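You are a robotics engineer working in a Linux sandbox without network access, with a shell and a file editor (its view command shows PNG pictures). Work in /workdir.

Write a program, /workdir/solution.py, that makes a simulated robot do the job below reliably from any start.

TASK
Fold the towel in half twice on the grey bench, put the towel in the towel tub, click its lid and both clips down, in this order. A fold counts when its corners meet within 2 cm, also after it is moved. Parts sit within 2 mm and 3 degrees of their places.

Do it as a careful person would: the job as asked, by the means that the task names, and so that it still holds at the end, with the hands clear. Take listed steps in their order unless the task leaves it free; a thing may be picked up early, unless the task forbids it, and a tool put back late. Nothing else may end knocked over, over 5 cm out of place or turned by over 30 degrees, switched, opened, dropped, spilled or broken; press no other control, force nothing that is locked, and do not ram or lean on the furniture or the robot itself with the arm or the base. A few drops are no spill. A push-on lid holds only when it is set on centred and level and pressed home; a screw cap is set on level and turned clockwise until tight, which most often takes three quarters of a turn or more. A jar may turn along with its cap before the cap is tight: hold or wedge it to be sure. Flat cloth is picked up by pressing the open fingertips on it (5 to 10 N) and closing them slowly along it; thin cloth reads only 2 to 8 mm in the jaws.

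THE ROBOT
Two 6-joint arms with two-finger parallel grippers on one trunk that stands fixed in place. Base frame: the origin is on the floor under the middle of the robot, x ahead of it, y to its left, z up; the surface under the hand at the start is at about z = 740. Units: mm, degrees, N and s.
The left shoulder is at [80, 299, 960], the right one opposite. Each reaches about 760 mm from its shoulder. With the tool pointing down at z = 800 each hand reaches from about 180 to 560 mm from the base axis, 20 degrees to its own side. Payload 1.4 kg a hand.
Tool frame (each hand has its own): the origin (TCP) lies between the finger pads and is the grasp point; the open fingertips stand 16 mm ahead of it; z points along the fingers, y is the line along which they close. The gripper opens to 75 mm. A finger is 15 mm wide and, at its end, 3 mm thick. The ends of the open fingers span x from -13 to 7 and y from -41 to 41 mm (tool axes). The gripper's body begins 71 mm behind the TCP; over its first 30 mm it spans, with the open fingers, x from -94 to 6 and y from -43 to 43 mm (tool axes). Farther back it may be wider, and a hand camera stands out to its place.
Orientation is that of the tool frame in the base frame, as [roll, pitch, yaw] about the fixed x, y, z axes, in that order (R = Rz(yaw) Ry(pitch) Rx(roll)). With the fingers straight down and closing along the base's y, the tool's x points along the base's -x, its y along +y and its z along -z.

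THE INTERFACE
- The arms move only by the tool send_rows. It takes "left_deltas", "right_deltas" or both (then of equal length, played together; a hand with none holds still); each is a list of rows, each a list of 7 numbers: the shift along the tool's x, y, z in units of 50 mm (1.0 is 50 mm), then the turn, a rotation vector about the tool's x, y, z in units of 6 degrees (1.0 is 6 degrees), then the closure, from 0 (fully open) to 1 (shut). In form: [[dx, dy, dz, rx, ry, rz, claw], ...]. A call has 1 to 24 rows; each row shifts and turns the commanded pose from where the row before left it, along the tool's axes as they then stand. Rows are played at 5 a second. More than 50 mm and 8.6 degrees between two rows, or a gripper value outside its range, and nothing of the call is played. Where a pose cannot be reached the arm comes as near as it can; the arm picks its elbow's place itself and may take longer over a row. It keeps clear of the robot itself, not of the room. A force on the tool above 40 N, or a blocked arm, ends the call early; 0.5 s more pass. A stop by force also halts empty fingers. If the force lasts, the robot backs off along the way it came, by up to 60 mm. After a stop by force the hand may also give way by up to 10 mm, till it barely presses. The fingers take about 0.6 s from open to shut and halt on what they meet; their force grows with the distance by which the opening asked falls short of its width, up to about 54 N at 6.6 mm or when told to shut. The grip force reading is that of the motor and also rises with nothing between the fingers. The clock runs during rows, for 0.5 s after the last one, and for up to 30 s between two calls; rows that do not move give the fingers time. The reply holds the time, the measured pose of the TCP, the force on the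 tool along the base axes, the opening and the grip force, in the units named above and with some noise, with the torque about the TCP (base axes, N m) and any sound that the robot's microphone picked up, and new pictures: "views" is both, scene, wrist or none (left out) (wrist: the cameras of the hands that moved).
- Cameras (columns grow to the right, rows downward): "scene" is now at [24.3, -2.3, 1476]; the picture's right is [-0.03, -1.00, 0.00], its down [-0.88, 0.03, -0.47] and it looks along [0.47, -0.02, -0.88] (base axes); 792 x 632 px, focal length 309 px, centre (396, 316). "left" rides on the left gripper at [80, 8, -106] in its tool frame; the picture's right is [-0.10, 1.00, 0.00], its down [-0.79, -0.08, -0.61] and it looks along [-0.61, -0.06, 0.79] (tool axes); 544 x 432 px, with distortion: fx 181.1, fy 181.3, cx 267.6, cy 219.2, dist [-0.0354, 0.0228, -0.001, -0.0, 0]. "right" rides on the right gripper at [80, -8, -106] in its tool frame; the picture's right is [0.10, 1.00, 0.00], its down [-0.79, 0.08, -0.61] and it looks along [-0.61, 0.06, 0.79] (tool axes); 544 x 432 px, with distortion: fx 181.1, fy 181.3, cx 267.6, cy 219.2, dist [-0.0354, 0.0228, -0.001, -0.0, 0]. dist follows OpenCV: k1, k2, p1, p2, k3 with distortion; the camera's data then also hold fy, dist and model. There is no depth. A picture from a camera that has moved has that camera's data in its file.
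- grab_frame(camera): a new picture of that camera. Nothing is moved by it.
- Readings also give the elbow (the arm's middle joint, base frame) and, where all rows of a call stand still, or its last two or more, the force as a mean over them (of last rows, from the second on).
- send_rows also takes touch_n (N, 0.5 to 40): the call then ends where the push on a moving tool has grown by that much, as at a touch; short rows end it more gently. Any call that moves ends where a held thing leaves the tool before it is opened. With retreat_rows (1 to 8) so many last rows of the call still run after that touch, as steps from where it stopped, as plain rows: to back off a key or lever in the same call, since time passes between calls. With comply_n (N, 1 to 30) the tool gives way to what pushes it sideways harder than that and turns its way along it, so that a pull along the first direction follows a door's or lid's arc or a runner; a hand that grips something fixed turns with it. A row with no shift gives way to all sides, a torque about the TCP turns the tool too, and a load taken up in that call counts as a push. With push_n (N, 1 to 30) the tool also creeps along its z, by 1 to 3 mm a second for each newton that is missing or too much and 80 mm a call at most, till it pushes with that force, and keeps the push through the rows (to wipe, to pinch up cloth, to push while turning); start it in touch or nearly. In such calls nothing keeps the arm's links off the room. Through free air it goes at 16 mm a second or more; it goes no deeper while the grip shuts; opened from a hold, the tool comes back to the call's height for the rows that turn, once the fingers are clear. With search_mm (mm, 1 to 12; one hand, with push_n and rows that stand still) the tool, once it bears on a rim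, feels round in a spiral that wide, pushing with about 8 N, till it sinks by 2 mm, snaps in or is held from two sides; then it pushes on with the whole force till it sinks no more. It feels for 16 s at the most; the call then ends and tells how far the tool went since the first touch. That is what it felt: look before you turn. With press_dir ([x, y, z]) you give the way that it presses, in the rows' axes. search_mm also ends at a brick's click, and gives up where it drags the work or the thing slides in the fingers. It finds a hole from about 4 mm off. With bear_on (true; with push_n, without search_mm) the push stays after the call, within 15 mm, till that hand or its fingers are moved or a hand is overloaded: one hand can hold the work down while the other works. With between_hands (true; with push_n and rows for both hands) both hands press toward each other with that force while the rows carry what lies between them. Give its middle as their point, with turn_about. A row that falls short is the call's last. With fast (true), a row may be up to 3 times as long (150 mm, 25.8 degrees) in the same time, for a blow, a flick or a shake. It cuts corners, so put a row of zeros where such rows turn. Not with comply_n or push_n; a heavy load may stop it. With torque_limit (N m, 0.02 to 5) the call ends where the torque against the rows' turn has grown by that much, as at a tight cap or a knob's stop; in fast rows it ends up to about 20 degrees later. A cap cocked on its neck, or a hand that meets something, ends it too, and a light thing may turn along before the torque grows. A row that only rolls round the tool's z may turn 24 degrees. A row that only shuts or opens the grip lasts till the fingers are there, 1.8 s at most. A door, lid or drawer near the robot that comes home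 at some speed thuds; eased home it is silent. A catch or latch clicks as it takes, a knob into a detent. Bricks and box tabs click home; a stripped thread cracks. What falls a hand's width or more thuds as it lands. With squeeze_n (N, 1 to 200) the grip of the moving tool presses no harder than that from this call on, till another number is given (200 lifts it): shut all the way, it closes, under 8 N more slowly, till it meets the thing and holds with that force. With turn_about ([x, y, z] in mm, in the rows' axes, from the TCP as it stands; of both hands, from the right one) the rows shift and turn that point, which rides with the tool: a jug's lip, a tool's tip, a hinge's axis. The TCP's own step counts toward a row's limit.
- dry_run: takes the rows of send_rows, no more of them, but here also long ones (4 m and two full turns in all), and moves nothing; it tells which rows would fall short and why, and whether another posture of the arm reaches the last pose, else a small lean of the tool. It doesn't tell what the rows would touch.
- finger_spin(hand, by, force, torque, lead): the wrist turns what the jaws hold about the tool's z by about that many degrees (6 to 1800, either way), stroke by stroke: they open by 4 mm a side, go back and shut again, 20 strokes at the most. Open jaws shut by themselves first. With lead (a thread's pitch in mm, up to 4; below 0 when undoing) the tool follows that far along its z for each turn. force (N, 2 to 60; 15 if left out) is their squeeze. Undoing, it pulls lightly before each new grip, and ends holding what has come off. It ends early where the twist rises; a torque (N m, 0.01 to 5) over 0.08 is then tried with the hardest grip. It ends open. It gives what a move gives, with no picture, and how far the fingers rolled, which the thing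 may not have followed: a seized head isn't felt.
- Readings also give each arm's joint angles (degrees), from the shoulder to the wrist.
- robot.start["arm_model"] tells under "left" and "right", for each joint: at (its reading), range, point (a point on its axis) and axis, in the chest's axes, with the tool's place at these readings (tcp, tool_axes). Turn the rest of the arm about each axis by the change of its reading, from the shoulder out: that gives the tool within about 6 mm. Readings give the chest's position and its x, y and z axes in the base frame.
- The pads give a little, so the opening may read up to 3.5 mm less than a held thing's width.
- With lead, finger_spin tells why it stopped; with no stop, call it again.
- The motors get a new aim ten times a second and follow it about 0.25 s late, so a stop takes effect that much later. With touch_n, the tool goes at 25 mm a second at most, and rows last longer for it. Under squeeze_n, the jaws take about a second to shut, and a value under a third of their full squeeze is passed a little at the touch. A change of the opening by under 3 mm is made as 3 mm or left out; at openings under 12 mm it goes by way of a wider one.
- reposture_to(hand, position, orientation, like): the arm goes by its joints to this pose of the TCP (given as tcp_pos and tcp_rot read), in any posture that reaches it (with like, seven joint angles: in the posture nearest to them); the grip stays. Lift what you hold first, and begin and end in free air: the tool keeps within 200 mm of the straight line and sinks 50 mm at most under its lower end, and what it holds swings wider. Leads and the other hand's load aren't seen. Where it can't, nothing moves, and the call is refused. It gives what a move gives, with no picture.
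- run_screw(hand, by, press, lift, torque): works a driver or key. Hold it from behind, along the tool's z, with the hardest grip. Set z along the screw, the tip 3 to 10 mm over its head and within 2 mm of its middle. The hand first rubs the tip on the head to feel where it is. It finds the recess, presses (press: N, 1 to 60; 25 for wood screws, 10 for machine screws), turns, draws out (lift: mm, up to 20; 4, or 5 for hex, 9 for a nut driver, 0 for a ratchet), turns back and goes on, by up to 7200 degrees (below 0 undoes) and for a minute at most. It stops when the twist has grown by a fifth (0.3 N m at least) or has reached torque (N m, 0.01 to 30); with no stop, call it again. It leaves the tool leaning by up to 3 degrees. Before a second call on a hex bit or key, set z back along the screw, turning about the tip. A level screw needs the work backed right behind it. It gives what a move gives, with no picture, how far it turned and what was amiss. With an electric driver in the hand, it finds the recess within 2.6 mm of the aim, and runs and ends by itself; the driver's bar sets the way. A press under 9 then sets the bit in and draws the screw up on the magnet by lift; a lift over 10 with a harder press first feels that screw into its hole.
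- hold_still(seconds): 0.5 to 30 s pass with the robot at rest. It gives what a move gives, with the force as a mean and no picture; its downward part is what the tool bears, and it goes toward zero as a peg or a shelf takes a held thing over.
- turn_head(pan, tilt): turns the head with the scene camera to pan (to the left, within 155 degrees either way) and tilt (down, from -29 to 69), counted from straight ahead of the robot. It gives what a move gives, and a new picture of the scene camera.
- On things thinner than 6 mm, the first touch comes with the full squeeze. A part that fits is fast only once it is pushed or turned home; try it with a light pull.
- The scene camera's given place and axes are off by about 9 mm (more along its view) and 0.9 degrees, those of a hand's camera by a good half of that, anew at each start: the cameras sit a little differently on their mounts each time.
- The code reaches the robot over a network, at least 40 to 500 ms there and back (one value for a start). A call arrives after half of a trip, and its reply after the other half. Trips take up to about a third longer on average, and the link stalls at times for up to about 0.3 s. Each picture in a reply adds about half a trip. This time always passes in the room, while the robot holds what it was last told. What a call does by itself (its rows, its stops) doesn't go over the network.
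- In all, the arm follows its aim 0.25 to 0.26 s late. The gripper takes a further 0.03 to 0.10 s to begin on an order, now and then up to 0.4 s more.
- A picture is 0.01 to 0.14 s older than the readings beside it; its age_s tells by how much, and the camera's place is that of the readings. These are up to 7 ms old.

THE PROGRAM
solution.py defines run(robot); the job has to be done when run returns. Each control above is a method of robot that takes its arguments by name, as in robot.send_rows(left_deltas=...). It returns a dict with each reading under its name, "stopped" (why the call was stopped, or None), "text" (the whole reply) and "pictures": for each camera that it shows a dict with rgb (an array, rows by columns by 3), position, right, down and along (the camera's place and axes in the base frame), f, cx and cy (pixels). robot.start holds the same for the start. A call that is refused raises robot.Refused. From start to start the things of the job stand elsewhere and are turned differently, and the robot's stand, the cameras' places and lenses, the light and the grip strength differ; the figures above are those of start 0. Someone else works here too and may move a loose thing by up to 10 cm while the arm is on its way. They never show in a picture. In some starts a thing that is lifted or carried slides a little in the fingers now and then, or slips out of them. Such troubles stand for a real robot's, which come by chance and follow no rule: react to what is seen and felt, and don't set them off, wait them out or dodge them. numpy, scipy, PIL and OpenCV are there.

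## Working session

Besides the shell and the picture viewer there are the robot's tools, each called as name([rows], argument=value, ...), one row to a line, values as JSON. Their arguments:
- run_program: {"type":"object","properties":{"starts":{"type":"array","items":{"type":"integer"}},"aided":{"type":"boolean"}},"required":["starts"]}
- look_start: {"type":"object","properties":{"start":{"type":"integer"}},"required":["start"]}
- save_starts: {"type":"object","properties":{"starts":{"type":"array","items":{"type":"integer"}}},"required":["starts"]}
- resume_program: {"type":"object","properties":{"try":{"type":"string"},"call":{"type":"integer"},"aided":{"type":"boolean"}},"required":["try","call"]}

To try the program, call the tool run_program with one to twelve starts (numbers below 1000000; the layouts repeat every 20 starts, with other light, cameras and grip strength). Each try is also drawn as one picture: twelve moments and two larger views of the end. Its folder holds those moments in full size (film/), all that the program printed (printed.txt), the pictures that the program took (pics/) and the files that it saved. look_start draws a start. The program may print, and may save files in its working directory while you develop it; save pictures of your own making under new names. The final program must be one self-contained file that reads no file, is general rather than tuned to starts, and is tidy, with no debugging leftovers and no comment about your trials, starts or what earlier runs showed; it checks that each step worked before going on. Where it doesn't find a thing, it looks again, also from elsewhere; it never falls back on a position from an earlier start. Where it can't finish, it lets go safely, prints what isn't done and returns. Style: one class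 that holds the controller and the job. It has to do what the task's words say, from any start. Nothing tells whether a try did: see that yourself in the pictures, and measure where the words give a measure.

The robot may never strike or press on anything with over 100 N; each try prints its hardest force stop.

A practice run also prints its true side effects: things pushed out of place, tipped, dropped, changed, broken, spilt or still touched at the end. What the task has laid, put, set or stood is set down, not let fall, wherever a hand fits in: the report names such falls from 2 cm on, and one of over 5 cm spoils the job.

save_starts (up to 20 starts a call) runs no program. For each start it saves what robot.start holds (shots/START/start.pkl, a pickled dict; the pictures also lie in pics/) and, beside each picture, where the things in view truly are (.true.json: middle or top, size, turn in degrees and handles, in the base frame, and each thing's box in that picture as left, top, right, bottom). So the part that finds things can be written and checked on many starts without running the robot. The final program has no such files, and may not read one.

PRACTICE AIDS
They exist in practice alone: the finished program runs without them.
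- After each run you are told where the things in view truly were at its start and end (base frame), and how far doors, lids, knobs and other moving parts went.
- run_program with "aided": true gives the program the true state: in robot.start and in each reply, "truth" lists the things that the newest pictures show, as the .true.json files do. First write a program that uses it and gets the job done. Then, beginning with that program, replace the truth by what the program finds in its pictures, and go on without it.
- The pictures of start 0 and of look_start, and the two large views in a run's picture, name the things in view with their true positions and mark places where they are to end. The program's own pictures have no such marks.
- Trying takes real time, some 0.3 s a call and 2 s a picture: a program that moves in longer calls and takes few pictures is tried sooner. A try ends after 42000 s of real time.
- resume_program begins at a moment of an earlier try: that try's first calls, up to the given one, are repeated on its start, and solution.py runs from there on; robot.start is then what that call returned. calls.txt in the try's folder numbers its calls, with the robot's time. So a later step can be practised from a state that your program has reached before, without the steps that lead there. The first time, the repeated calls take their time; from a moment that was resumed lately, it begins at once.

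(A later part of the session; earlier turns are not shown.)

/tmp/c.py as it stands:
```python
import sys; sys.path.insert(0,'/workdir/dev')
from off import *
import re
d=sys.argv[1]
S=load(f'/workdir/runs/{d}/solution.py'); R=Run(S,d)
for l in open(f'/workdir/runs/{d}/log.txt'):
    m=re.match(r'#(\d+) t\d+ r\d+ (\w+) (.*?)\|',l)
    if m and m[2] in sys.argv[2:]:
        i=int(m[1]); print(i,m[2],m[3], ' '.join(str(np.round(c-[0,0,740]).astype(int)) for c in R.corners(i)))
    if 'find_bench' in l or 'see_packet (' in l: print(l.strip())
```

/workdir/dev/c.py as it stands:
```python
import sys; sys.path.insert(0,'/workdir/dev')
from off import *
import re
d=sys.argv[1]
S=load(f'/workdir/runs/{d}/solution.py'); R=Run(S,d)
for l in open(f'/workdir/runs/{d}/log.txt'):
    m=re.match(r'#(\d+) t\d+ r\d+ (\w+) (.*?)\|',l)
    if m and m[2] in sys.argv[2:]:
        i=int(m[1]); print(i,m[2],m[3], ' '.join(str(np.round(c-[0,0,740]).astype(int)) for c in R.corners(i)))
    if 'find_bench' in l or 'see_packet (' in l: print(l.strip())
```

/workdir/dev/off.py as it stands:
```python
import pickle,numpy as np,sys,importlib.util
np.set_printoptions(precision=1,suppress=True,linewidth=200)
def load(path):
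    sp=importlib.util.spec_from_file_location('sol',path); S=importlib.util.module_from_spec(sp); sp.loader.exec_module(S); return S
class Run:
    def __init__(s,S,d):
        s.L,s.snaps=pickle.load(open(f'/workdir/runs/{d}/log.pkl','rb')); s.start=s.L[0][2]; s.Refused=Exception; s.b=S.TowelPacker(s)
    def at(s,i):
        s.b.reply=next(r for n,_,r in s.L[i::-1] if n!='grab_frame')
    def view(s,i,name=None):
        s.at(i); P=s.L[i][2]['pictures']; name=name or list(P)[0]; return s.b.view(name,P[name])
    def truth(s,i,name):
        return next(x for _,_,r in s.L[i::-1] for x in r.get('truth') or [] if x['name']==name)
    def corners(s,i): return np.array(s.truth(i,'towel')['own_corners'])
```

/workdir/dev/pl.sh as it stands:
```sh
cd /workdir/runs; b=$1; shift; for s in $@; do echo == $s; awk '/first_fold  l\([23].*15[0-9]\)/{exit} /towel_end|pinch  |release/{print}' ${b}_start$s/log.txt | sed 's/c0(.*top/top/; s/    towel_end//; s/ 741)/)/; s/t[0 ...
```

View /workdir/pics/z.png

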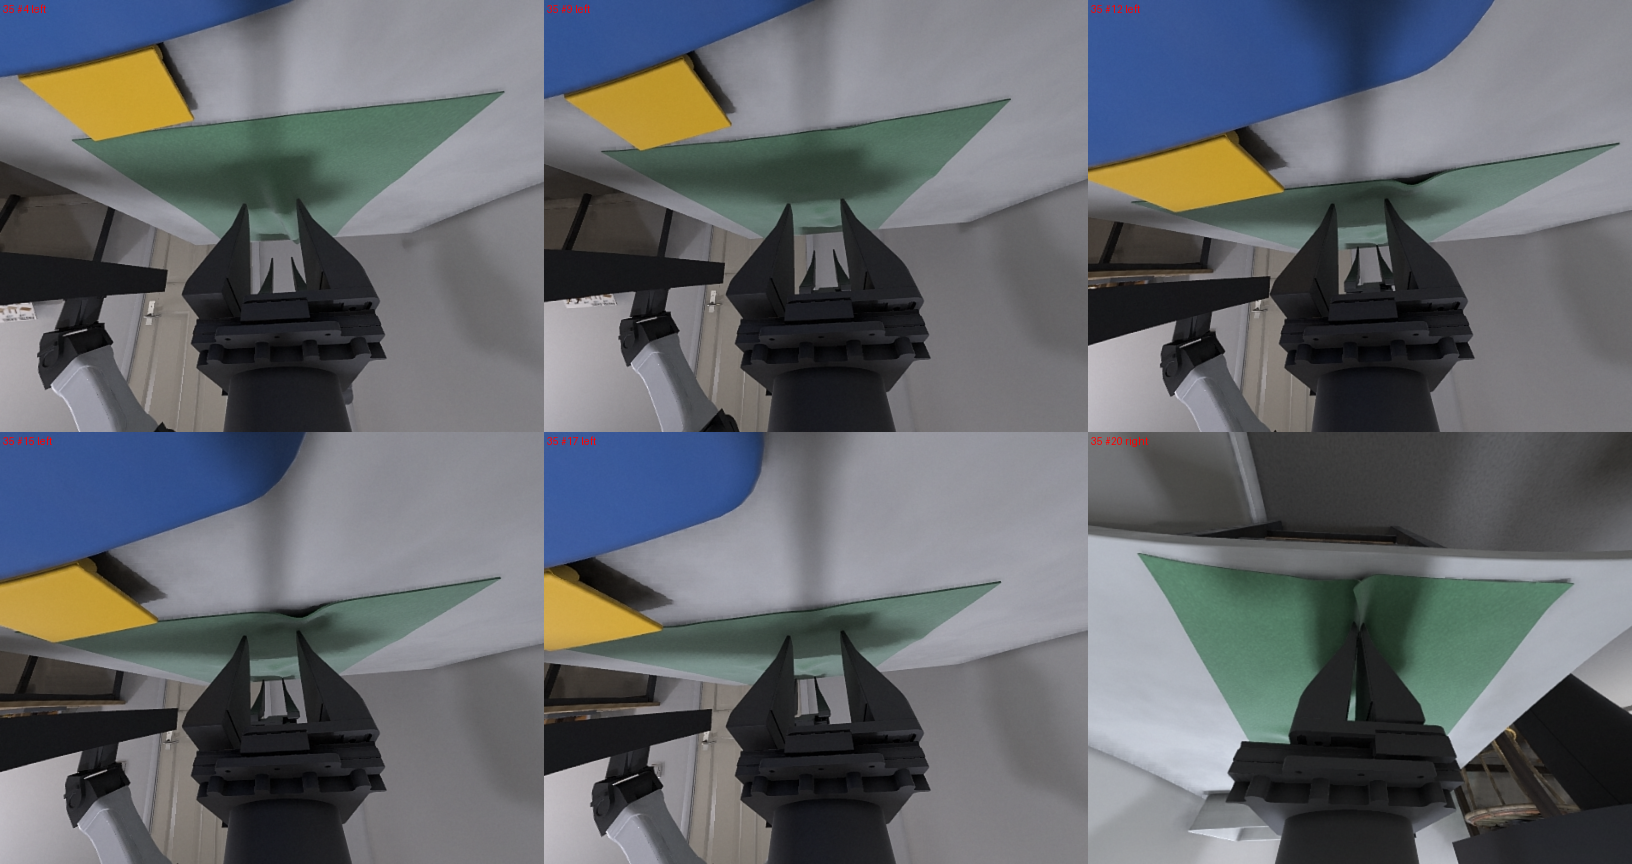

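```bash
cd /workdir/dev && for s in 23 39 36; do echo == $s; grep -E "close_clip|heard: click|refine \(left \(lid\)" ../runs/018_start$s/log.txt | sed 's/ d [0-9].*top [0-9]*//;s/ t[0-9]* r[0-9]* close_clip//;s/lid-tub/L/' | awk '/^#/{f=1} f' | cut -c1-130| head -31; done; for s in 30 39 36 34; do echo == $s; python3 c.py 018_start$s see_packet take_packet | sed 's/  */ /g;s/\[ /[/g' ; done
```

```text
== 23
#94  l(430 -17.3 128) e1 o58.1 | 
#95  l(425 -7.1 43) e9 o58.5 | tub(434 90 769 89 0) L(0.00 0.00 0.50 1.0 0) clips 100 12
#96  l(426 -7.0 45) e6 o50.3 | L(0.00 0.00 0.50 1.0 0) clips 100 8
#97  l(427 -8.4 47) e5 o44.8 | tub(434 91 769 89 0)
#98  l(427 -10.0 48) e5 o38.5 | tub(434 92 769 89 0)
#99  l(428 -10.3 49) e5 o33.3 |
#100  l(428 99 176) e3 o68.1 | L(0.00 0.00 0.00 1.0 0) clips 100 8
    refine (left (lid) 0.53)(427 102 49 -0.00 0.00 91)
#102  l(429 -14.1 128) e1 o58.1 | 
#104  l(424 -2.6 41) e10 o58.8 | L(0.00 0.00 0.50 1.0 0) clips 100 8
#105  l(425 -5.0 44) e8 o50.7 | tub(434 94 769 89 0)
#106  l(425 -4.5 45) e7 o44.8 | tub(434 95 769 89 0)
#107  l(426 -7.6 47) e7 o38.9 | 
#108  l(426 -7.3 48) e5 o32.9 | tub(434 96 769 89 0)
#109  l(428 101 176) e3 o67.7 | L(0.00 0.00 0.00 1.0 0) clips 100 8
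    refine (left (lid) 0.53)(428 105 49 -0.00 0.00 91)
#111  l(430 -11.0 126) e2 o57.0 | 
#113  l(425 -0.09 40) e11 o57.7 | L(0.00 0.00 0.50 1.0 0) clips 100 8
#114  l(425 -2.2 42) e10 o50.7 | 
#115  l(425 -3.8 44) e9 o44.4 | 
#116  l(426 -5.9 46) e9 o38.5 | 
#117  l(426 -7.3 47) e9 o33.7 | 
#118  l(429 105 177) e2 o67.3 | L(0.00 0.00 0.00 1.0 0) clips 100 8
    refine (left (lid) 0.53)(428 106 49 -0.00 0.00 91)
== 39
#102  l(405 -24.8 128) e1 o59.0 | 
#103  l(401 -13.8 45) e6 o59.6 | tub(400 94 769 -90 0) L(0.50 0.00 0.50 0.00 0) clips 100 12
#104  l(402 -14.9 47) e4 o50.3 | tub(401 94 769 -90 0) L(0.00 0.00 0.50 0.00 0) clips 100 8
#105  l(403 -14.9 49) e2 o45.1 | 
#106  l(404 -17.7 51) e3 o38.7 | tub(401 95 769 -90 0)
#107  l(405 -18.3 52) e4 o32.5 | tub(401 96 769 -90 0)
#108  l(407 91 174) e5 o68.4 | L(0.00 0.00 0.00 0.00 0) clips 100 8
    refine (left (lid) 0.49)(404 93 49 -0.00 0.00 89)
#110  l(403 -26.2 128) e3 o58.4 | 
#112  l(401 -18.6 45) e9 o59.1 | tub(401 97 769 -90 0) L(0.00 0.00 0.50 0.00 0) clips 100 8
#113  l(401 -14.6 47) e5 o50.8 | 
#114  l(400 -12.1 47) e4 o45.0 | L(0.00 0.00 0.50 0.00 0) clips 100 7
#115  l(401 -14.1 49) e3 o39.0 | L(0.00 0.00 0.50 0.00 0) clips 100 8
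#116  l(402 -17.3 51) e5 o32.8 | 
#117  l(406 97 175) e6 o67.8 | tub(402 104 769 -90 0) L(0.00 0.00 0.00 0.00 0) clips 100 8
    refine (left (lid) 0.54)(406 101 49 -0.00 0.00 89)
#119  l(406 -14.5 127) e2 o57.8 | 
#121  l(402 -8.3 44) e8 o58.6 | tub(402 105 769 -90 0) L(0.50 0.00 0.50 0.00 0) clips 100 8
#122  l(403 -4.9 46) e5 o50.5 | 
#123  l(402 -3.9 47) e5 o46.2 | L(0.50 0.00 0.50 0.00 0) clips 100 7
   >> 124 ['heard: click']
#124  l(403 -6.3 48) e4 o39.2 | L(0.50 0.00 0.50 0.00 0) clips 100 -0
#125  l(408 104 173) e7 o68.2 | L(0.50 0.00 0.00 0.00 0) clips 100 -0
    refine (left (lid) 0.54)(407 103 49 -0.00 0.00 89)
#127  l(409 222 127) e4 o58.2 | 
#128  l(409 213 45) e8 o58.7 | L(0.50 0.00 0.50 0.00 0) clips 16 -0
#129  l(408 210 46) e5 o51.9 | L(0.50 0.00 0.50 0.00 0) clips 6 -0
   >> 130 ['heard: click']
#130  l(409 211 48) e4 o45.5 | L(0.50 0.00 0.50 0.00 0) clips 0 -0
#131  l(407 103 176) e3 o68.5 | tub(402 99 769 -90 0) L(0.00 0.00 0.00 0.00 0) clips -0 -0
    refine (left (lid) 0.54)(407 98 49 -0.00 0.00 90)
== 36
#82  l(410 61 131) e3 o57.6 | 
#83  l(408 69 48) e4 o58.3 | tub(395 178 769 -90 0) L(0.00 0.00 0.50 0.00 0) clips 14 100
#84  l(408 72 49) e2 o52.6 | L(0.00 0.00 0.50 0.00 0) clips 6 100
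   >> 85 ['heard: click']
#85  l(408 72 51) e1 o46.4 | L(0.00 0.00 0.50 0.00 0) clips -0 100
#86  l(411 179 179) e2 o68.4 | tub(395 183 769 -90 0) L(0.50 0.00 0.00 0.00 0) clips -0 100
    refine (left (lid) 0.49)(410 182 49 0.00 0.00 89)
#88  l(412 299 131) e3 o57.4 | 
#89  l(411 293 46) e8 o58.1 | L(0.50 0.00 0.50 0.00 0) clips -0 23
#90  l(410 291 48) e5 o50.6 | L(0.50 0.00 0.50 0.00 0) clips -0 8
#91  l(410 289 48) e3 o47.1 | L(0.50 0.00 0.50 0.00 0) clips -0 6
   >> 92 ['heard: click']
#92  l(410 289 50) e3 o40.5 | L(0.50 0.00 0.50 0.00 0) clips -0 -0
#93  l(411 182 180) e2 o68.4 | tub(395 177 769 -90 0) L(0.00 0.00 0.00 0.00 0) clips -0 -0
    refine (left (lid) 0.52)(410 177 49 0.00 0.00 90)
    refine (left (lid) 0.51)(410 176 49 0.00 0.00 90)
    refine (left (lid) 0.36)(410 176 49 -0.02 0.08 89)
    refine (left (lid) 0.37)(601 267 46 0.34 0.28 95)
    refine (left (lid) 0)(601 267 49 0.00 0.00 95)
== 30
find_bench_end ((401 -356 740) -0.25)
76 see_packet r(424 -264 114) e4 o74.9 [334 -351 5] [341 -350 1] [345 -359 14] [341 -365 6]
see_packet ((330 489) (-17.9 172))(159 190)
83 take_packet r(389 -393 3.5) e2 o74.9 [334 -351 5] [341 -350 1] [345 -359 14] [341 -365 6]
84 take_packet r(389 -359 -0.67) e2 o24.2 [334 -351 5] [341 -350 1] [345 -360 8] [341 -365 5]
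85 take_packet r(390 -355 6.5) e7 o3.5 [335 -355 7] [342 -353 1] [347 -362 17] [344 -366 14]
86 take_packet r(392 -266 255) e2 o3.5 [329 -267 250] [355 -282 36] [340 -252 262] [336 -257 265]
== 39
find_bench_end ((374 -405 740) -0.50)
48 see_packet r(422 -298 112) e2 o74.5 [331 -424 -3] [336 -419 -5] [340 -425 6] [335 -428 0]
see_packet ((330 481) (-31 151))(152 182)
52 see_packet r(426 -345 107) e3 o74.5 [331 -417 2] [335 -413 -1] [339 -417 8] [335 -421 4]
see_packet ((328 480) (-24.3 158))(152 183)
56 see_packet r(423 -339 108) e3 o74.5 [331 -415 3] [335 -411 1] [339 -415 9] [335 -419 5]
see_packet ((328 479) (-21.9 161))(152 183)
63 take_packet r(384 -440 2.7) e4 o74.5 [331 -415 3] [335 -411 1] [339 -415 9] [335 -419 5]
64 take_packet r(384 -406 -3.4) e6 o23.5 [331 -415 3] [335 -411 1] [339 -415 9] [335 -419 5]
65 take_packet r(385 -405 4.9) e6 o4.8 [335 -423 4] [339 -418 3] [341 -415 22] [339 -422 15]
66 take_packet r(385 -313 240) e6 o4.7 [333 -332 257] [337 -332 253] [338 -284 258] [330 -294 263]
== 36
find_bench_end ((404 -304 740) -0.50)
32 see_packet r(427 -200 113) e4 o74.6 [326 -297 5] [328 -295 1] [330 -298 14] [325 -303 7]
see_packet ((333 484) (-4.8 181))(151 185)
36 see_packet r(430 -217 111) e2 o74.6 [326 -317 4] [328 -314 -1] [329 -318 11] [325 -322 5]
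see_packet ((332 482) (-22.5 163))(151 185)
43 take_packet r(392 -340 3.1) e1 o74.6 [326 -317 4] [328 -314 -1] [329 -318 11] [325 -322 5]
44 take_packet r(391 -308 -0.67) e2 o23.5 [326 -317 4] [328 -314 -1] [329 -318 10] [325 -322 5]
45 take_packet r(391 -307 1.8) e2 o6.6 [327 -319 6] [330 -317 1] [330 -319 13] [326 -323 11]
46 take_packet r(392 -213 248) e2 o4.6 [327 -224 262] [330 -228 260] [328 -193 266] [323 -213 268]
== 34
find_bench_end ((412 -350 740) -0.50)
32 see_packet r(426 -239 112) e2 o74.4 [330 -363 6] [332 -361 1] [337 -359 16] [332 -365 6]
see_packet ((333 485) (-20.8 162))(152 182)
39 take_packet r(394 -386 4.2) e2 o74.4 [330 -363 6] [332 -361 1] [337 -359 16] [332 -365 6]
40 take_packet r(393 -354 -0.65) e2 o23.4 [330 -363 5] [332 -361 1] [336 -360 10] [332 -365 6]
41 take_packet r(394 -351 6.5) e6 o4.8 [332 -367 8] [335 -365 4] [338 -361 18] [335 -367 13]
42 take_packet r(394 -259 246) e2 o4.5 [328 -256 256] [331 -265 255] [339 -235 255] [334 -239 258]
```

```bash
cd /workdir/dev && ls && wc -l core.py job.py && cat core.py
```

```text
a1.py
a10.py
a11.py
a2.py
a3.py
a4.py
a5.py
a6.py
a7.py
a8.py
a9.py
arm0.py
b1.py
b2.py
b3.py
b4.py
b5.py
base0.py
base1.py
c.py
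core.py
core_013.py
core_017.py
core_018.py
core_old.py
d1.py
d2.py
d3.py
dbg.py
e1.py
e2.py
e3.py
e4.py
e5.py
e6.py
e7.py
e8.py
e9.py
ed.py
exp.py
fake.py
grip.pkl
ids.py
job.py
job_013.py
job_017.py
job_018.py
kin.py
lid.py
mk.sh
mock.py
mont.py
off.py
pl.sh
pm.py
poses.pkl
r1.py
sl.sh
sm.py
smoke.py
smoke2.py
tw.sh
v1.py
v2.py
v3.py
v4.py
vis.py
  564 core.py
  579 job.py
 1143 total
"""Fold the towel twice, put it in its tub, and close the tub's lid and both clips."""
import re

import cv2
import numpy as np
from scipy import ndimage
from scipy.linalg import block_diag
from scipy.spatial.transform import Rotation

HANDS = ("left", "right")
SIDE = {"left": 1, "right": -1}
X, Y, Z = np.eye(3)
DOWN = np.diag([-1.0, 1.0, -1.0])
NO_FORCE = np.zeros(3)

# The robot. Lengths are in mm, angles in degrees, forces in N.
JOINTS = [0, 1, 3, 4, 5, 6]
STIFFNESS = np.array([80, 80, 80, 10, 10, 10]) * 1000 * np.pi / 180
LEAST_BEND = (-180, -180, 22, -180, 10, -180)
TIP = 16.0
FULL_OPENING = 75.0
EMPTY = 0.8
CAMERA_MOUNT = {"left": (79.53, 7.81, -105.61), "right": (79.56, -7.79, -106.62)}
# Edges of the left gripper that its camera sees: the jaw they ride on, and their ends (tool frame, open).
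GRIPPER_EDGES = np.array([
    (-1, 6.4, -44.4, -10.8, 6.4, -62.2, -54.0), (-1, -8.0, -37.4, 12.0, -53.7, -39.9, -39.5),
    (-1, 6.2, -40.4, 12.9, 6.2, -43.7, -5.5), (-1, -1.9, -62.2, -62.0, -36.4, -62.4, -61.8),
    (1, 6.2, 43.0, -7.1, 6.0, 59.1, -45.8), (1, -4.9, 37.3, 15.6, -45.5, 39.3, -30.1),
    (1, 6.1, 40.8, 11.7, 6.1, 44.4, -8.8), (1, 4.7, 61.7, -50.8, 4.2, 62.2, -64.6),
    (1, 6.9, 24.9, -64.0, 6.8, 6.5, -64.0), (0, -0.7, -17.9, -70.4, -0.9, 0.0, -70.4),
    (0, -22.7, -36.9, -85.7, -44.8, -36.9, -85.7), (0, -28.5, 36.8, -85.8, -70.0, 37.0, -85.6)])

# The things of the job.
BENCH = 740.0
BENCH_THICKNESS = 29.0
TOWEL = (295.0, 358.0)
LID_SIZE = (234.0, 218.0, 16.0)
LID_PROFILE = ((0, 2), (0, 10), (1, 12), (3, 13))
HANDLE_GRIP = 21.0
CLIP_PIVOT = (119.0, 10.0)
CLIP_END = (154.0, 35.0)
SEAT = 49.0
TUB_RIM = (223.0, 207.0, 11.5)
TUB_WALL = 3.0
TUB_HEIGHT = 58.0

# How the towel is handled.
PINCH_INSET = 39.0
PINCH_OPENING = 40.0
PINCH_FORCE = 8.0
HEM_DEPTH = 46.0
BOTH_LAYERS = 3.0
FOLD_ROLL = 30.0
SLIDE_FORCE = 4.0
OVERHANG = 20.0
PACKET_GRIP = 60.0
PACKET_SQUEEZE = 8
LAY_ROLL = 20.0
# The layers that come to lie on top in the tub fall short as the towel is laid; the second fold allows for it.
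LAYER_CREEP = 5.0

# What is estimated from the pictures, with how far each figure may be off before any is seen.
ARM_DOUBT = (1.0, 1.5, 2.0, 2.0, 1.5, 2.5, 0.5, 0.5, 0.5, 0.5)
DOUBTS = {"scene": (10, 10, 14, 1, 1, 1), "left": ARM_DOUBT, "right": ARM_DOUBT,
          "lid": (40, 40, 0.1, 0.05, 0.05, 8), "tub": (40, 40, 8)}
JOINT_PLAY = 0.2


def unit(v):
    v = np.asarray(v, float)
    return v / (np.linalg.norm(v, axis=-1, keepdims=True) + 1e-12)


def turned(vector):
    """The rotation matrix of a rotation vector in degrees."""
    return cv2.Rodrigues(np.radians(np.asarray(vector, float)))[0]


def turn_of(matrix):
    """The rotation vector, in degrees, of a rotation matrix."""
    return np.degrees(Rotation.from_matrix(matrix).as_rotvec())


def heading(v):
    return np.degrees(np.arctan2(v[1], v[0]))


def toward(angle):
    return np.array([np.cos(np.radians(angle)), np.sin(np.radians(angle)), 0.0])


def wrapped(angle, period):
    return (angle + period / 2) % period - period / 2


def facing(yaw=0.0, tilt=0.0, roll=0.0):
    """Fingers down, swung forward by tilt and to the left by roll, with the whole hand turned by yaw."""
    return turned(Z * yaw) @ turned(X * roll) @ turned(Y * -tilt) @ DOWN


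def over(point, height):
    return np.array([point[0], point[1], BENCH + height])


def rounded_rectangle(length, width, radius, per_side=24):
    """Points round a rounded rectangle, and their outward normals."""
    points, normals = [], []
    for k in range(4):
        a, b = (length, width) if k % 2 == 0 else (width, length)
        quarter = turned(Z * 90 * k)
        for t in np.linspace(-1, 1, per_side):
            points.append(quarter @ [a / 2, t * (b / 2 - radius), 0])
            normals.append(quarter @ X)
        for angle in (18, 36, 54, 72):
            points.append(quarter @ ([a / 2 - radius, b / 2 - radius, 0] + radius * toward(angle)))
            normals.append(quarter @ toward(angle))
    return np.array(points), np.array(normals)


def project(cam, points):
    local = (np.asarray(points, float) - cam["p"]) @ cam["R"]
    depth = np.maximum(local[..., 2], 1.0)
    x, y = local[..., 0] / depth, local[..., 1] / depth
    k1, k2, p1, p2, _ = cam["D"]
    r = x * x + y * y
    gain = 1 + k1 * r + k2 * r * r
    u = x * gain + 2 * p1 * x * y + p2 * (r + 2 * x * x)
    v = y * gain + p1 * (r + 2 * y * y) + 2 * p2 * x * y
    return np.stack([u, v], -1) * np.diag(cam["K"])[:2] + cam["K"][:2, 2]


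def on_plane(cam, pixels, z):
    """Where the rays through these pixels meet the level plane at z."""
    flat = cv2.undistortPointsIter(np.asarray(pixels, float).reshape(-1, 1, 2), cam["K"], cam["D"],
                                   None, None, (3, 30, 1e-6)).reshape(-1, 2)
    rays = np.c_[flat, np.ones(len(flat))] @ cam["R"].T
    return cam["p"] + rays * ((z - cam["p"][2]) / np.minimum(rays[:, 2], -0.01))[:, None]


def sample(image, pixels):
    if image.ndim == 3:
        return np.stack([sample(image[..., k], pixels) for k in range(3)], -1)
    return ndimage.map_coordinates(image, [pixels[..., 1], pixels[..., 0]], order=1, mode="nearest")


def in_picture(cam, pixels, margin=4):
    size = np.array(cam["image"].shape[1::-1])
    return ((pixels > margin) & (pixels < size - 1 - margin)).all(-1)


def white_balanced(rgb):
    """The picture with its grey parts made neutral and brought to a brightness of about 128."""
    image = rgb.astype(np.float32)
    some = image[::3, ::3].reshape(-1, 3)
    level = some.mean(1)
    grey = some[(level > 60) & (some.max(1) < 250) & (np.ptp(some, axis=1) < 0.25 * level)]
    if len(grey) < 100:
        return image
    cast = np.median(grey / grey.mean(1, keepdims=True), 0)
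    return image / cast * np.float32(128 / np.median(grey))


def tint(colours, name):
    """How much of the named colour each pixel has; over 1 where it plainly has it."""
    r, g, b = np.moveaxis(colours + 4, -1, 0)
    if name == "green":
        return np.minimum((g / r - 1) / 0.2, (g / b - 1) / 0.1)
    if name == "blue":
        return np.minimum(np.minimum((b / r - 1) / 0.4, (b / g - 1) / 0.2), (b - r) / 18)
    return np.minimum(np.minimum((g / b - 1) / 0.4, (g / r - 0.6) / 0.08), r / g)


def patches(view, colour):
    """The pixels round each sizeable patch of this colour, anticlockwise, the largest patch first."""
    mask = (tint(cv2.GaussianBlur(view["image"], (0, 0), 0.8), colour) > 1).astype(np.uint8)
    mask = cv2.morphologyEx(mask, cv2.MORPH_OPEN, np.ones((3, 3), np.uint8))
    found = sorted(cv2.findContours(mask, cv2.RETR_EXTERNAL, cv2.CHAIN_APPROX_NONE)[0], key=cv2.contourArea)[::-1]
    return [patch[:, 0] for patch in found if cv2.contourArea(patch) > max(150, cv2.contourArea(found[0]) / 12)]


def area(outline):
    return cv2.contourArea(np.float32(outline[:, :2]))


def extent(outline, origin, yaw, lane):
    """How far an outline reaches from the origin, backward and forward along yaw, within a lane this wide."""
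    local = (outline - origin) @ turned(Z * yaw)
    inside = local[np.abs(local[:, 1]) < lane / 2, 0]
    return (inside.min(), inside.max()) if len(inside) else (np.nan, np.nan)


def corners_of(outline, yaw):
    """The near right, far right, far left and near left corner of an outline, looking along yaw."""
    return outline[(outline @ np.transpose([toward(yaw + a) for a in (-135, -45, 45, 135)])).argmax(0)]


def peak(strength, offsets, border):
    """The offset of each row's highest value, between samples, and that value (0 where it is no peak)."""
    j = strength[:, border:-border].argmax(1) + border
    before, top, after = (strength[np.arange(len(j)), j + k] for k in (-1, 0, 1))
    shift = np.clip(0.5 * (before - after) / (before - 2 * top + after - 1e-9), -1, 1)
    return offsets[j] + shift * (offsets[1] - offsets[0]), top * (top >= np.maximum(before, after))


def across(cam, points, tangents):
    """The pixels of points on an outline that runs anticlockwise, and its outward normals in the picture."""
    pixels = project(cam, points)
    along = unit(project(cam, points + tangents) - pixels)
    return pixels, along[:, ::-1] * [-1, 1]


def colour_edges(cam, pixels, normals, reach, colour):
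    """Where, along each normal, the colour gives way to the grey of bench, wall or tub."""
    offsets = np.arange(-reach - 3, reach + 3.1, 0.5)
    strips = sample(cam["image"], pixels[:, None] + normals[:, None] * offsets[:, None])
    chroma = strips @ {"blue": (-1, 0, 1), "green": (-0.6, 1, -0.4), "yellow": (0.5, 0.5, -1)}[colour]
    offset, strength = peak(-ndimage.gaussian_filter1d(chroma, 1.6, axis=1, order=1), offsets, 6)
    found = pixels + normals * offset[:, None]
    inner, outer = sample(cam["image"], found - 3 * normals), sample(cam["image"], found + 3.5 * normals)
    grey = (np.ptp(outer, axis=1) < 0.2 * outer.mean(1)) & (outer.mean(1) > 60)
    return found, (strength > 0) & (tint(inner, colour) > 1) & grey & in_picture(cam, found)


def bright_lines(cam, pixels, normals, reach, widths):
    """Where, along each normal, a pale line of about this width in pixels stands out."""
    offsets = np.arange(-reach - 1, reach + 1.1, 0.5)
    grey = cv2.GaussianBlur(cam["image"].min(2), (0, 0), 0.6)
    side = (widths / 2 + 1.5)[:, None]
    before, middle, after = (sample(grey, pixels[:, None] + normals[:, None] * (offsets + k * side)[..., None])
                             for k in (-1, 0, 1))
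    offset, strength = peak(ndimage.gaussian_filter1d(middle - np.maximum(before, after), 1, axis=1), offsets, 2)
    found = pixels + normals * offset[:, None]
    return found, (strength > 4) & (sample(grey, found) > 90) & in_picture(cam, found)


def robust_step(misses, x, active, prior, information, tolerance):
    """One linearised, outlier-proof least-squares step; gives the new x, its information, and the misses."""
    r = misses(x)
    slopes = np.zeros((len(r), len(x)))
    for k in active:
        slopes[:, k] = (misses(x + 1e-3 * (np.arange(len(x)) == k)) - r) / 1e-3
    step = np.zeros(len(x))
    for width in tolerance * np.array([8, 4, 2, 1.5, 1, 1, 1]):
        weighted = slopes.T / (1 + ((r + slopes @ step) / width) ** 2) ** 2
        total = weighted @ slopes + information
        step = -np.linalg.solve(total, weighted @ r + information @ (x - prior))
    return x + step, total, r + slopes @ step


class TowelPacker:
    """The controller and the job. Poses are those of the fingertips, where they truly are."""

    def __init__(self, robot):
        self.robot = robot
        self.reply = robot.start
        chest = np.array(robot.start["chest position"], float)
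        self.arms = {}
        for hand in HANDS:
            model = robot.start["arm_model"][hand]
            axes = turned(turn_of(np.array(model["tool_axes"]).T))
            self.arms[hand] = dict(
                at=np.array(model["at"])[JOINTS], range=np.array(model["range"])[JOINTS],
                points=np.array(model["point"])[JOINTS] + chest, axes=unit(model["axis"])[JOINTS],
                tip=model["tcp"] + chest + TIP * axes[:, 2], R=axes)
        ends = np.cumsum([len(d) for d in DOUBTS.values()])
        self.slots = {name: np.arange(end - len(DOUBTS[name]), end) for name, end in zip(DOUBTS, ends)}
        self.state = np.zeros(ends[-1])
        self.covariance = np.diag(np.concatenate(list(DOUBTS.values())) ** 2.0)
        self.mounts, self.sent, self.aim = {}, {}, {}
        self.heard = ""
        self.tracing = self.bench = self.homes = self.grip = self.held = None
        self.sides, self.strip = {}, {}
        self.packet = self.drape = self.drape_tilt = None
        for hand in HANDS:
            self.take_over(hand, robot.start[hand + "_opening"])

    # ---- Kinematics ----

    def forward(self, hand, q):
        """The fingertips' pose at these joint angles, with each joint's point and axis."""
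        arm = self.arms[hand]
        R, shift, points, axes = np.eye(3), np.zeros(3), [], []
        for point, axis, angle in zip(arm["points"], arm["axes"], q - arm["at"]):
            points.append(R @ point + shift)
            axes.append(R @ axis)
            R = R @ turned(axis * angle)
            shift = points[-1] - R @ point
        return R @ arm["tip"] + shift, R @ arm["R"], np.array(points), np.array(axes)

    def inverse(self, hand, p, R, q):
        """The joint angles near q that give this pose, and by how much they miss it; the hand's lean gives way first."""
        low, high = np.maximum(self.arms[hand]["range"][:, 0] + 3, LEAST_BEND), self.arms[hand]["range"][:, 1] - 3
        for _ in range(40):
            now, axes_now, points, axes = self.forward(hand, q)
            miss = np.r_[p - now, 70 * np.radians(turn_of(R @ axes_now.T))]
            slopes = np.vstack([np.cross(axes, now - points).T, 70 * axes.T])
            for _ in range(2):
                step = np.degrees(np.linalg.solve(slopes.T @ slopes + 9 * np.eye(6), slopes.T @ miss))
                slopes[:, ((q <= low) & (step < 0)) | ((q >= high) & (step > 0))] = 0
            if np.abs(step).max() < 0.005:
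                break
            q = np.clip(q + step * min(1, 20 / np.abs(step).max()), low, high)
        return q, np.linalg.norm(miss)

    def read_pose(self, hand):
        R = Rotation.from_euler("xyz", self.reply[hand + "_tcp_rot"], degrees=True).as_matrix()
        return self.reply[hand + "_tcp_pos"] + TIP * R[:, 2], R

    def joints(self, hand):
        return self.inverse(hand, *self.read_pose(hand), np.array(self.reply[hand + "_joint angles"])[JOINTS])[0]

    def joint_errors(self, hand, q, state):
        """True joint angles less the read ones: an offset each, and a sag under the arm's weight."""
        tip, R, points, axes = self.forward(hand, q)
        levers = -np.cross(axes, tip - R @ [40, 0, 120] - points)[1:5, 2] / [300, 300, 100, 100]
        figures = state[self.slots[hand]]
        return figures[:6] + np.r_[0, figures[6:] * levers, 0]

    def pose(self, hand):
        q = self.joints(hand)
        return self.forward(hand, q + self.joint_errors(hand, q, self.state))[:2]

    # ---- Motion ----

    def take_over(self, hand, opening):
        """Go on from where the hand is, as the robot does at the start and after a stop."""
        self.sent[hand] = self.read_pose(hand)
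        p, R = self.pose(hand)
        self.aim[hand] = dict(p=p, R=R, opening=opening, force=NO_FORCE)

    def order(self, hand, aim, q):
        """The pose to ask for so that the soft arm stands at the aim and pushes with the aim's force."""
        q, _ = self.inverse(hand, aim["p"], aim["R"], q)
        tip, _, points, axes = self.forward(hand, q)
        wound = np.cross(axes, tip - points) @ aim["force"] / STIFFNESS
        return self.forward(hand, q - self.joint_errors(hand, q, self.state) + wound)[:2], q

    def move(self, step=30.0, turn=7.0, hold=0, squeeze=None, **paths):
        """Lead the named hands through their waypoints; what a waypoint leaves out stays.

        Gives False where a hand loses what it holds on the way."""
        paths = {hand: path if isinstance(path, list) else [path] for hand, path in paths.items()}
        aims = [{hand: self.aim[hand] for hand in paths}]
        for k in range(max(map(len, paths.values()))):
            old = aims[-1]
            new = {hand: {**old[hand], **path[min(k, len(path) - 1)]} for hand, path in paths.items()}
            turns = {hand: turn_of(new[hand]["R"] @ old[hand]["R"].T) for hand in paths}
            count = int(np.ceil(max(max(np.linalg.norm(new[h]["p"] - old[h]["p"]) / step,
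                                        np.linalg.norm(new[h]["force"] - old[h]["force"]) / 2.0,
                                        np.linalg.norm(turns[h]) / turn, 1) for h in paths) - 1e-6))
            for t in np.arange(1, count + 1) / count:
                aims.append({h: {key: turned(turns[h] * t) @ value if key == "R" else value + (new[h][key] - value) * t
                                 for key, value in old[h].items()} for h in paths})
        aims = aims[1:] + aims[-1:] * hold
        while aims:
            played = self.play(aims[:24], dict(squeeze_n=squeeze) if squeeze else {})
            if self.reply["stopped"]:
                if "left the tool" not in self.reply["text"]:
                    raise RuntimeError(f"the arm was stopped: {self.reply['stopped']}")
                if min(map(self.opening, paths)) < EMPTY:
                    return False
            aims = aims[played:] or aims[-1:] * bool(self.reply["stopped"])
        return True

    def play(self, aims, options):
        """Send one call's worth of aims. Gives how many of them were played."""
        rows = {}
        for hand in aims[0]:
            q, rows[hand + "_deltas"] = self.joints(hand), []
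            p, R = self.sent[hand]
            for aim in aims:
                (to_p, to_R), q = self.order(hand, aim[hand], q)
                shift, turn = R.T @ (to_p - TIP * to_R[:, 2] - p) + TIP * Z, turn_of(R.T @ to_R)
                part = 1 / max(1, np.linalg.norm(shift) / 49.5, np.linalg.norm(turn) / 8.5)
                claw = np.clip(1 - aim[hand]["opening"] / FULL_OPENING, 0, 1)
                rows[hand + "_deltas"].append(np.r_[shift * part / 50, turn * part / 6, claw].tolist())
                tcp, R = p + R @ (shift * part - TIP * Z), R @ turned(turn * part)
                p = tcp + TIP * R[:, 2]
            self.sent[hand], self.aim[hand] = (p, R), aims[-1][hand]
        self.reply = self.robot.send_rows(**rows, **options)
        self.heard += " ".join(re.findall(r"heard.*", self.reply["text"]))
        cut = re.search(r"(?:stopped in|out of reach.*?) row (\d+)", self.reply["text"])
        if cut or self.reply["stopped"]:
            for hand in aims[0]:
                self.take_over(hand, self.aim[hand]["opening"])
        return max(1, int(cut[1])) if cut else len(aims)

    def opening(self, hand):
        return self.reply[hand + "_opening"]

    def reaches(self, hand, p, R):
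        q, miss = self.inverse(hand, p, R, np.array([0, 30, 80, 60, 90, 0.0]))
        return miss < 0.5 and q[2] > 34 and abs(q[3]) < 78 and 15 < q[4] < 165 and abs(q[5]) < 110

    def attitude(self, hand, points, yaw, tilt=0, roll=0):
        """The hand's axes, tilted as little more than asked as it takes to reach all these points."""
        for more in range(0, 60, 3):
            R = facing(yaw, tilt + more, roll)
            if all(self.reaches(hand, p, R) for p in points):
                return R
        raise RuntimeError(f"the {hand} hand cannot reach {np.round(points[0])}")

    def waypoint(self, hand, p, yaw, tilt=0, roll=0):
        return dict(p=p, R=self.attitude(hand, [p], yaw, tilt, roll), force=NO_FORCE)

    def travel(self, **goals):
        """Go to these waypoints over everything that stands on the bench, and come to rest."""
        paths = {}
        for hand, goal in goals.items():
            start = self.aim[hand]["p"]
            level = max(start[2], goal["p"][2], BENCH + min(130, np.linalg.norm(goal["p"] - start)))
            paths[hand] = [dict(p=np.r_[start[:2], min(level, BENCH + 130)] if start[2] < BENCH + 130 else start),
                           {**goal, "p": np.r_[goal["p"][:2], min(level, goal["p"][2] + 70)]}, goal]
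        self.move(45, 8, hold=2, **paths)

    def park(self, *hands):
        self.travel(**{hand: dict(p=np.array([260, 560 * SIDE[hand], 980.0]), R=facing(50 * SIDE[hand])) for hand in hands})

    def release(self, *hands, opening=FULL_OPENING, lift=80):
        """Stop pressing, open the jaws, and rise."""
        self.move(25, hold=1, **{hand: [dict(force=NO_FORCE), dict(opening=opening), {}, dict(p=self.aim[hand]["p"] + Z * lift)]
                                 for hand in hands})

    # ---- Cameras ----

    def view(self, name, picture=None):
        """A picture of the named camera, a new one unless it is given, with what is needed to place it."""
        picture = picture or self.robot.grab_frame(camera=name)["pictures"][name]
        K = np.array([[picture["f"], 0, picture["cx"]], [0, picture.get("fy", picture["f"]), picture["cy"]], [0, 0, 1]])
        R = turned(turn_of(np.array([picture["right"], picture["down"], picture["along"]]).T))
        view = dict(name=name, K=K, D=np.array(picture.get("dist", [0] * 5), float), R=R,
                    p=np.array(picture["position"], float), image=white_balanced(picture["rgb"]))
        if name in HANDS:
            view.update(q=self.joints(name), play=np.zeros(6))
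            if name not in self.mounts:
                self.find_mount(view)
        return view

    def camera(self, view, state=None):
        """The view, placed where its camera truly was."""
        state = np.r_[self.state, view.get("play", np.zeros(6))] if state is None else state
        name = view["name"]
        if name == "scene":
            error = state[self.slots[name]]
            return {**view, "p": view["p"] + view["R"] @ error[:3], "R": view["R"] @ turned(error[3:])}
        p, R = self.forward(name, view["q"] + self.joint_errors(name, view["q"], state) + state[-6:])[:2]
        return {**view, "p": p + R @ self.mounts[name][0], "R": R @ self.mounts[name][1]}

    def find_mount(self, view):
        """Find how a hand's camera sits on it from the edges of the gripper in its picture."""
        hand = view["name"]
        R, p = self.read_pose(hand)[1].T @ view["R"], np.array(CAMERA_MOUNT[hand])
        jaws = GRIPPER_EDGES[:, :1] * Y * (self.reply[hand + "_opening"] - FULL_OPENING) / 2
        mirror = (1, 1, 1) if hand == "left" else (1, -1, 1)
        first, last = (GRIPPER_EDGES[:, 1:4] + jaws) * mirror, (GRIPPER_EDGES[:, 4:] + jaws) * mirror
        points, tangents = np.linspace(first, last, 7).reshape(-1, 3), np.tile(unit(last - first), (7, 1))
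        image = np.sqrt(view["image"] * 255)

        def placed(x):
            return {**view, "p": p + x[:3], "R": turned(x[3:]) @ R}

        normals = across(placed(np.zeros(6)), points, tangents)[1]
        down, right = np.gradient(cv2.GaussianBlur(image, (0, 0), 1.5), axis=(0, 1))
        shifts = np.stack(np.meshgrid(*[np.arange(-14.4, 14.5, 1.2)] * 3), -1).reshape(-1, 3)
        pixels = np.rint(project(placed(np.zeros(6)), points - shifts[:, None])).astype(int)
        u, v = np.moveaxis(np.clip(pixels, 0, np.array(image.shape[1::-1]) - 1), -1, 0)
        contrast = np.linalg.norm(right[v, u] * normals[:, :1] + down[v, u] * normals[:, 1:], axis=-1)
        x = np.r_[shifts[np.minimum(contrast, 15).sum(1).argmax()], 0, 0, 0]
        for reach in (4, 3, 2, 1.5):
            pixels, normals = across(placed(x), points, tangents)
            offsets = np.arange(-reach - 2, reach + 2.1, 0.5)
            strips = sample(image, pixels[:, None] + normals[:, None] * offsets[:, None])
            slope = np.linalg.norm(ndimage.gaussian_filter1d(strips, 1.6, axis=1, order=1), axis=-1)
            offset, strength = peak(slope, offsets, 4)
            x = robust_step(lambda x: (((project(placed(x), points) - pixels) * normals).sum(1) - offset)[strength > 3] * 2,
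                            x, range(6), 0, np.diag(np.array([4, 4, 4, 0.35, 0.35, 0.35]) ** -2.0), reach)[0]
        self.mounts[hand] = (placed(x)["p"] - TIP * Z, placed(x)["R"])

    def outlines(self, view, colour, height):
        """The outlines of the patches of this colour, laid on the plane so high over the bench."""
        return [on_plane(self.camera(view), patch, BENCH + height) for patch in patches(view, colour)]

    # ---- The estimate of cameras, arms and things ----

    def suppose(self, name, value, doubt=None):
        """Forget what was known of a thing, and start again from a rough place."""
        slot = self.slots[name]
        self.state[slot] = value
        self.covariance[slot, :] = self.covariance[:, slot] = 0
        self.covariance[slot, slot] = np.square(doubt or DOUBTS[name])

    def lid_pose(self, state=None):
        """The middle of the lid's underside, and its axes, of which x runs from clip to clip."""
        x, y, height, roll, pitch, yaw = (self.state if state is None else state)[self.slots["lid"]]
        return over((x, y), height), turned((roll, pitch, 0)) @ turned(Z * yaw)

    def lid_edges(self, cam, state, reach):
        ring, outward = rounded_rectangle(*LID_SIZE)
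        rings = np.array([ring - outward * inset + Z * height for inset, height in LID_PROFILE])
        p, R = self.lid_pose(state)
        normals = across(cam, rings[0] @ R.T + p, np.cross(Z, outward) @ R.T)[1]
        outermost = (project(cam, rings @ R.T + p) * normals).sum(2).argmax(0)
        local = rings[outermost, np.arange(len(ring))]

        def model(state):
            p, R = self.lid_pose(state)
            return local @ R.T + p

        return model, normals, *colour_edges(cam, project(cam, model(state)), normals, reach, "blue"), 1.0

    def tub_pose(self, state=None):
        """The middle of the tub's rim, and its axes, of which x runs from catch to catch."""
        x, y, yaw = (self.state if state is None else state)[self.slots["tub"]]
        return over((x, y), TUB_HEIGHT), turned(Z * yaw)

    def tub_edges(self, cam, state, reach):
        ring, outward = rounded_rectangle(*TUB_RIM)

        def model(state, local=ring):
            p, R = self.tub_pose(state)
            return local @ R.T + p

        pixels, normals = across(cam, model(state), np.cross(Z, outward) @ self.tub_pose(state)[1].T)
        widths = np.abs(((project(cam, model(state, ring + TUB_WALL * outward)) - pixels) * normals).sum(1))
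        return model, normals, *bright_lines(cam, pixels, normals, reach, widths), 1.0

    def towel_edges(self, cam, state, reach):
        view, traced, normals = self.tracing

        def model(state, pixels=traced):
            return on_plane(self.camera(view, state), pixels, BENCH + 1.5)

        pixels, normals = across(cam, model(state), model(state, traced + normals[:, ::-1] * [1, -1]) - model(state))
        return model, normals, *colour_edges(cam, pixels, normals, reach, "green"), 3.0

    def refine(self, view, things, reaches, enough=0.2):
        """Fit the things' outlines to a picture. Where enough of one fits, learn from it and give that share, else 0."""
        prior = np.r_[self.state, np.zeros(6)]
        information = block_diag(np.linalg.inv(self.covariance), np.eye(6) / JOINT_PLAY ** 2)
        active = np.concatenate([slot for name, slot in self.slots.items() if name in ("scene", view["name"], *things)]
                                + [len(self.state) + np.arange(6)])
        state = prior
        for reach in reaches:
            cam, parts = self.camera(view, state), []
            for name in things:
                model, normals, found, good, roughness = getattr(self, name + "_edges")(cam, state, reach)
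                points = model(state)
                per_mm = np.linalg.norm([((project(cam, points + axis) - project(cam, points)) * normals).sum(1)
                                         for axis in (X, Y, Z)], axis=0)
                parts.append((model, good, found[good], (normals / np.hypot(1.0, roughness * per_mm)[:, None])[good]))

            def misses(state):
                cam = self.camera(view, state)
                return np.concatenate([((project(cam, model(state)[good]) - found) * scaled).sum(1)
                                       for model, good, found, scaled in parts])

            state, total, rest = robust_step(misses, state, active, prior, information, max(reach / 4, 0.8))
        rests = np.split(rest, np.cumsum([part[1].sum() for part in parts]))
        share = max((np.abs(r) < 0.7).sum() / len(part[1]) for r, part in zip(rests, parts))
        if share < enough:
            return 0
        self.state, view["play"] = state[:-6], state[-6:]
        self.covariance = np.linalg.inv(total)[:-6, :-6]
        return share
```

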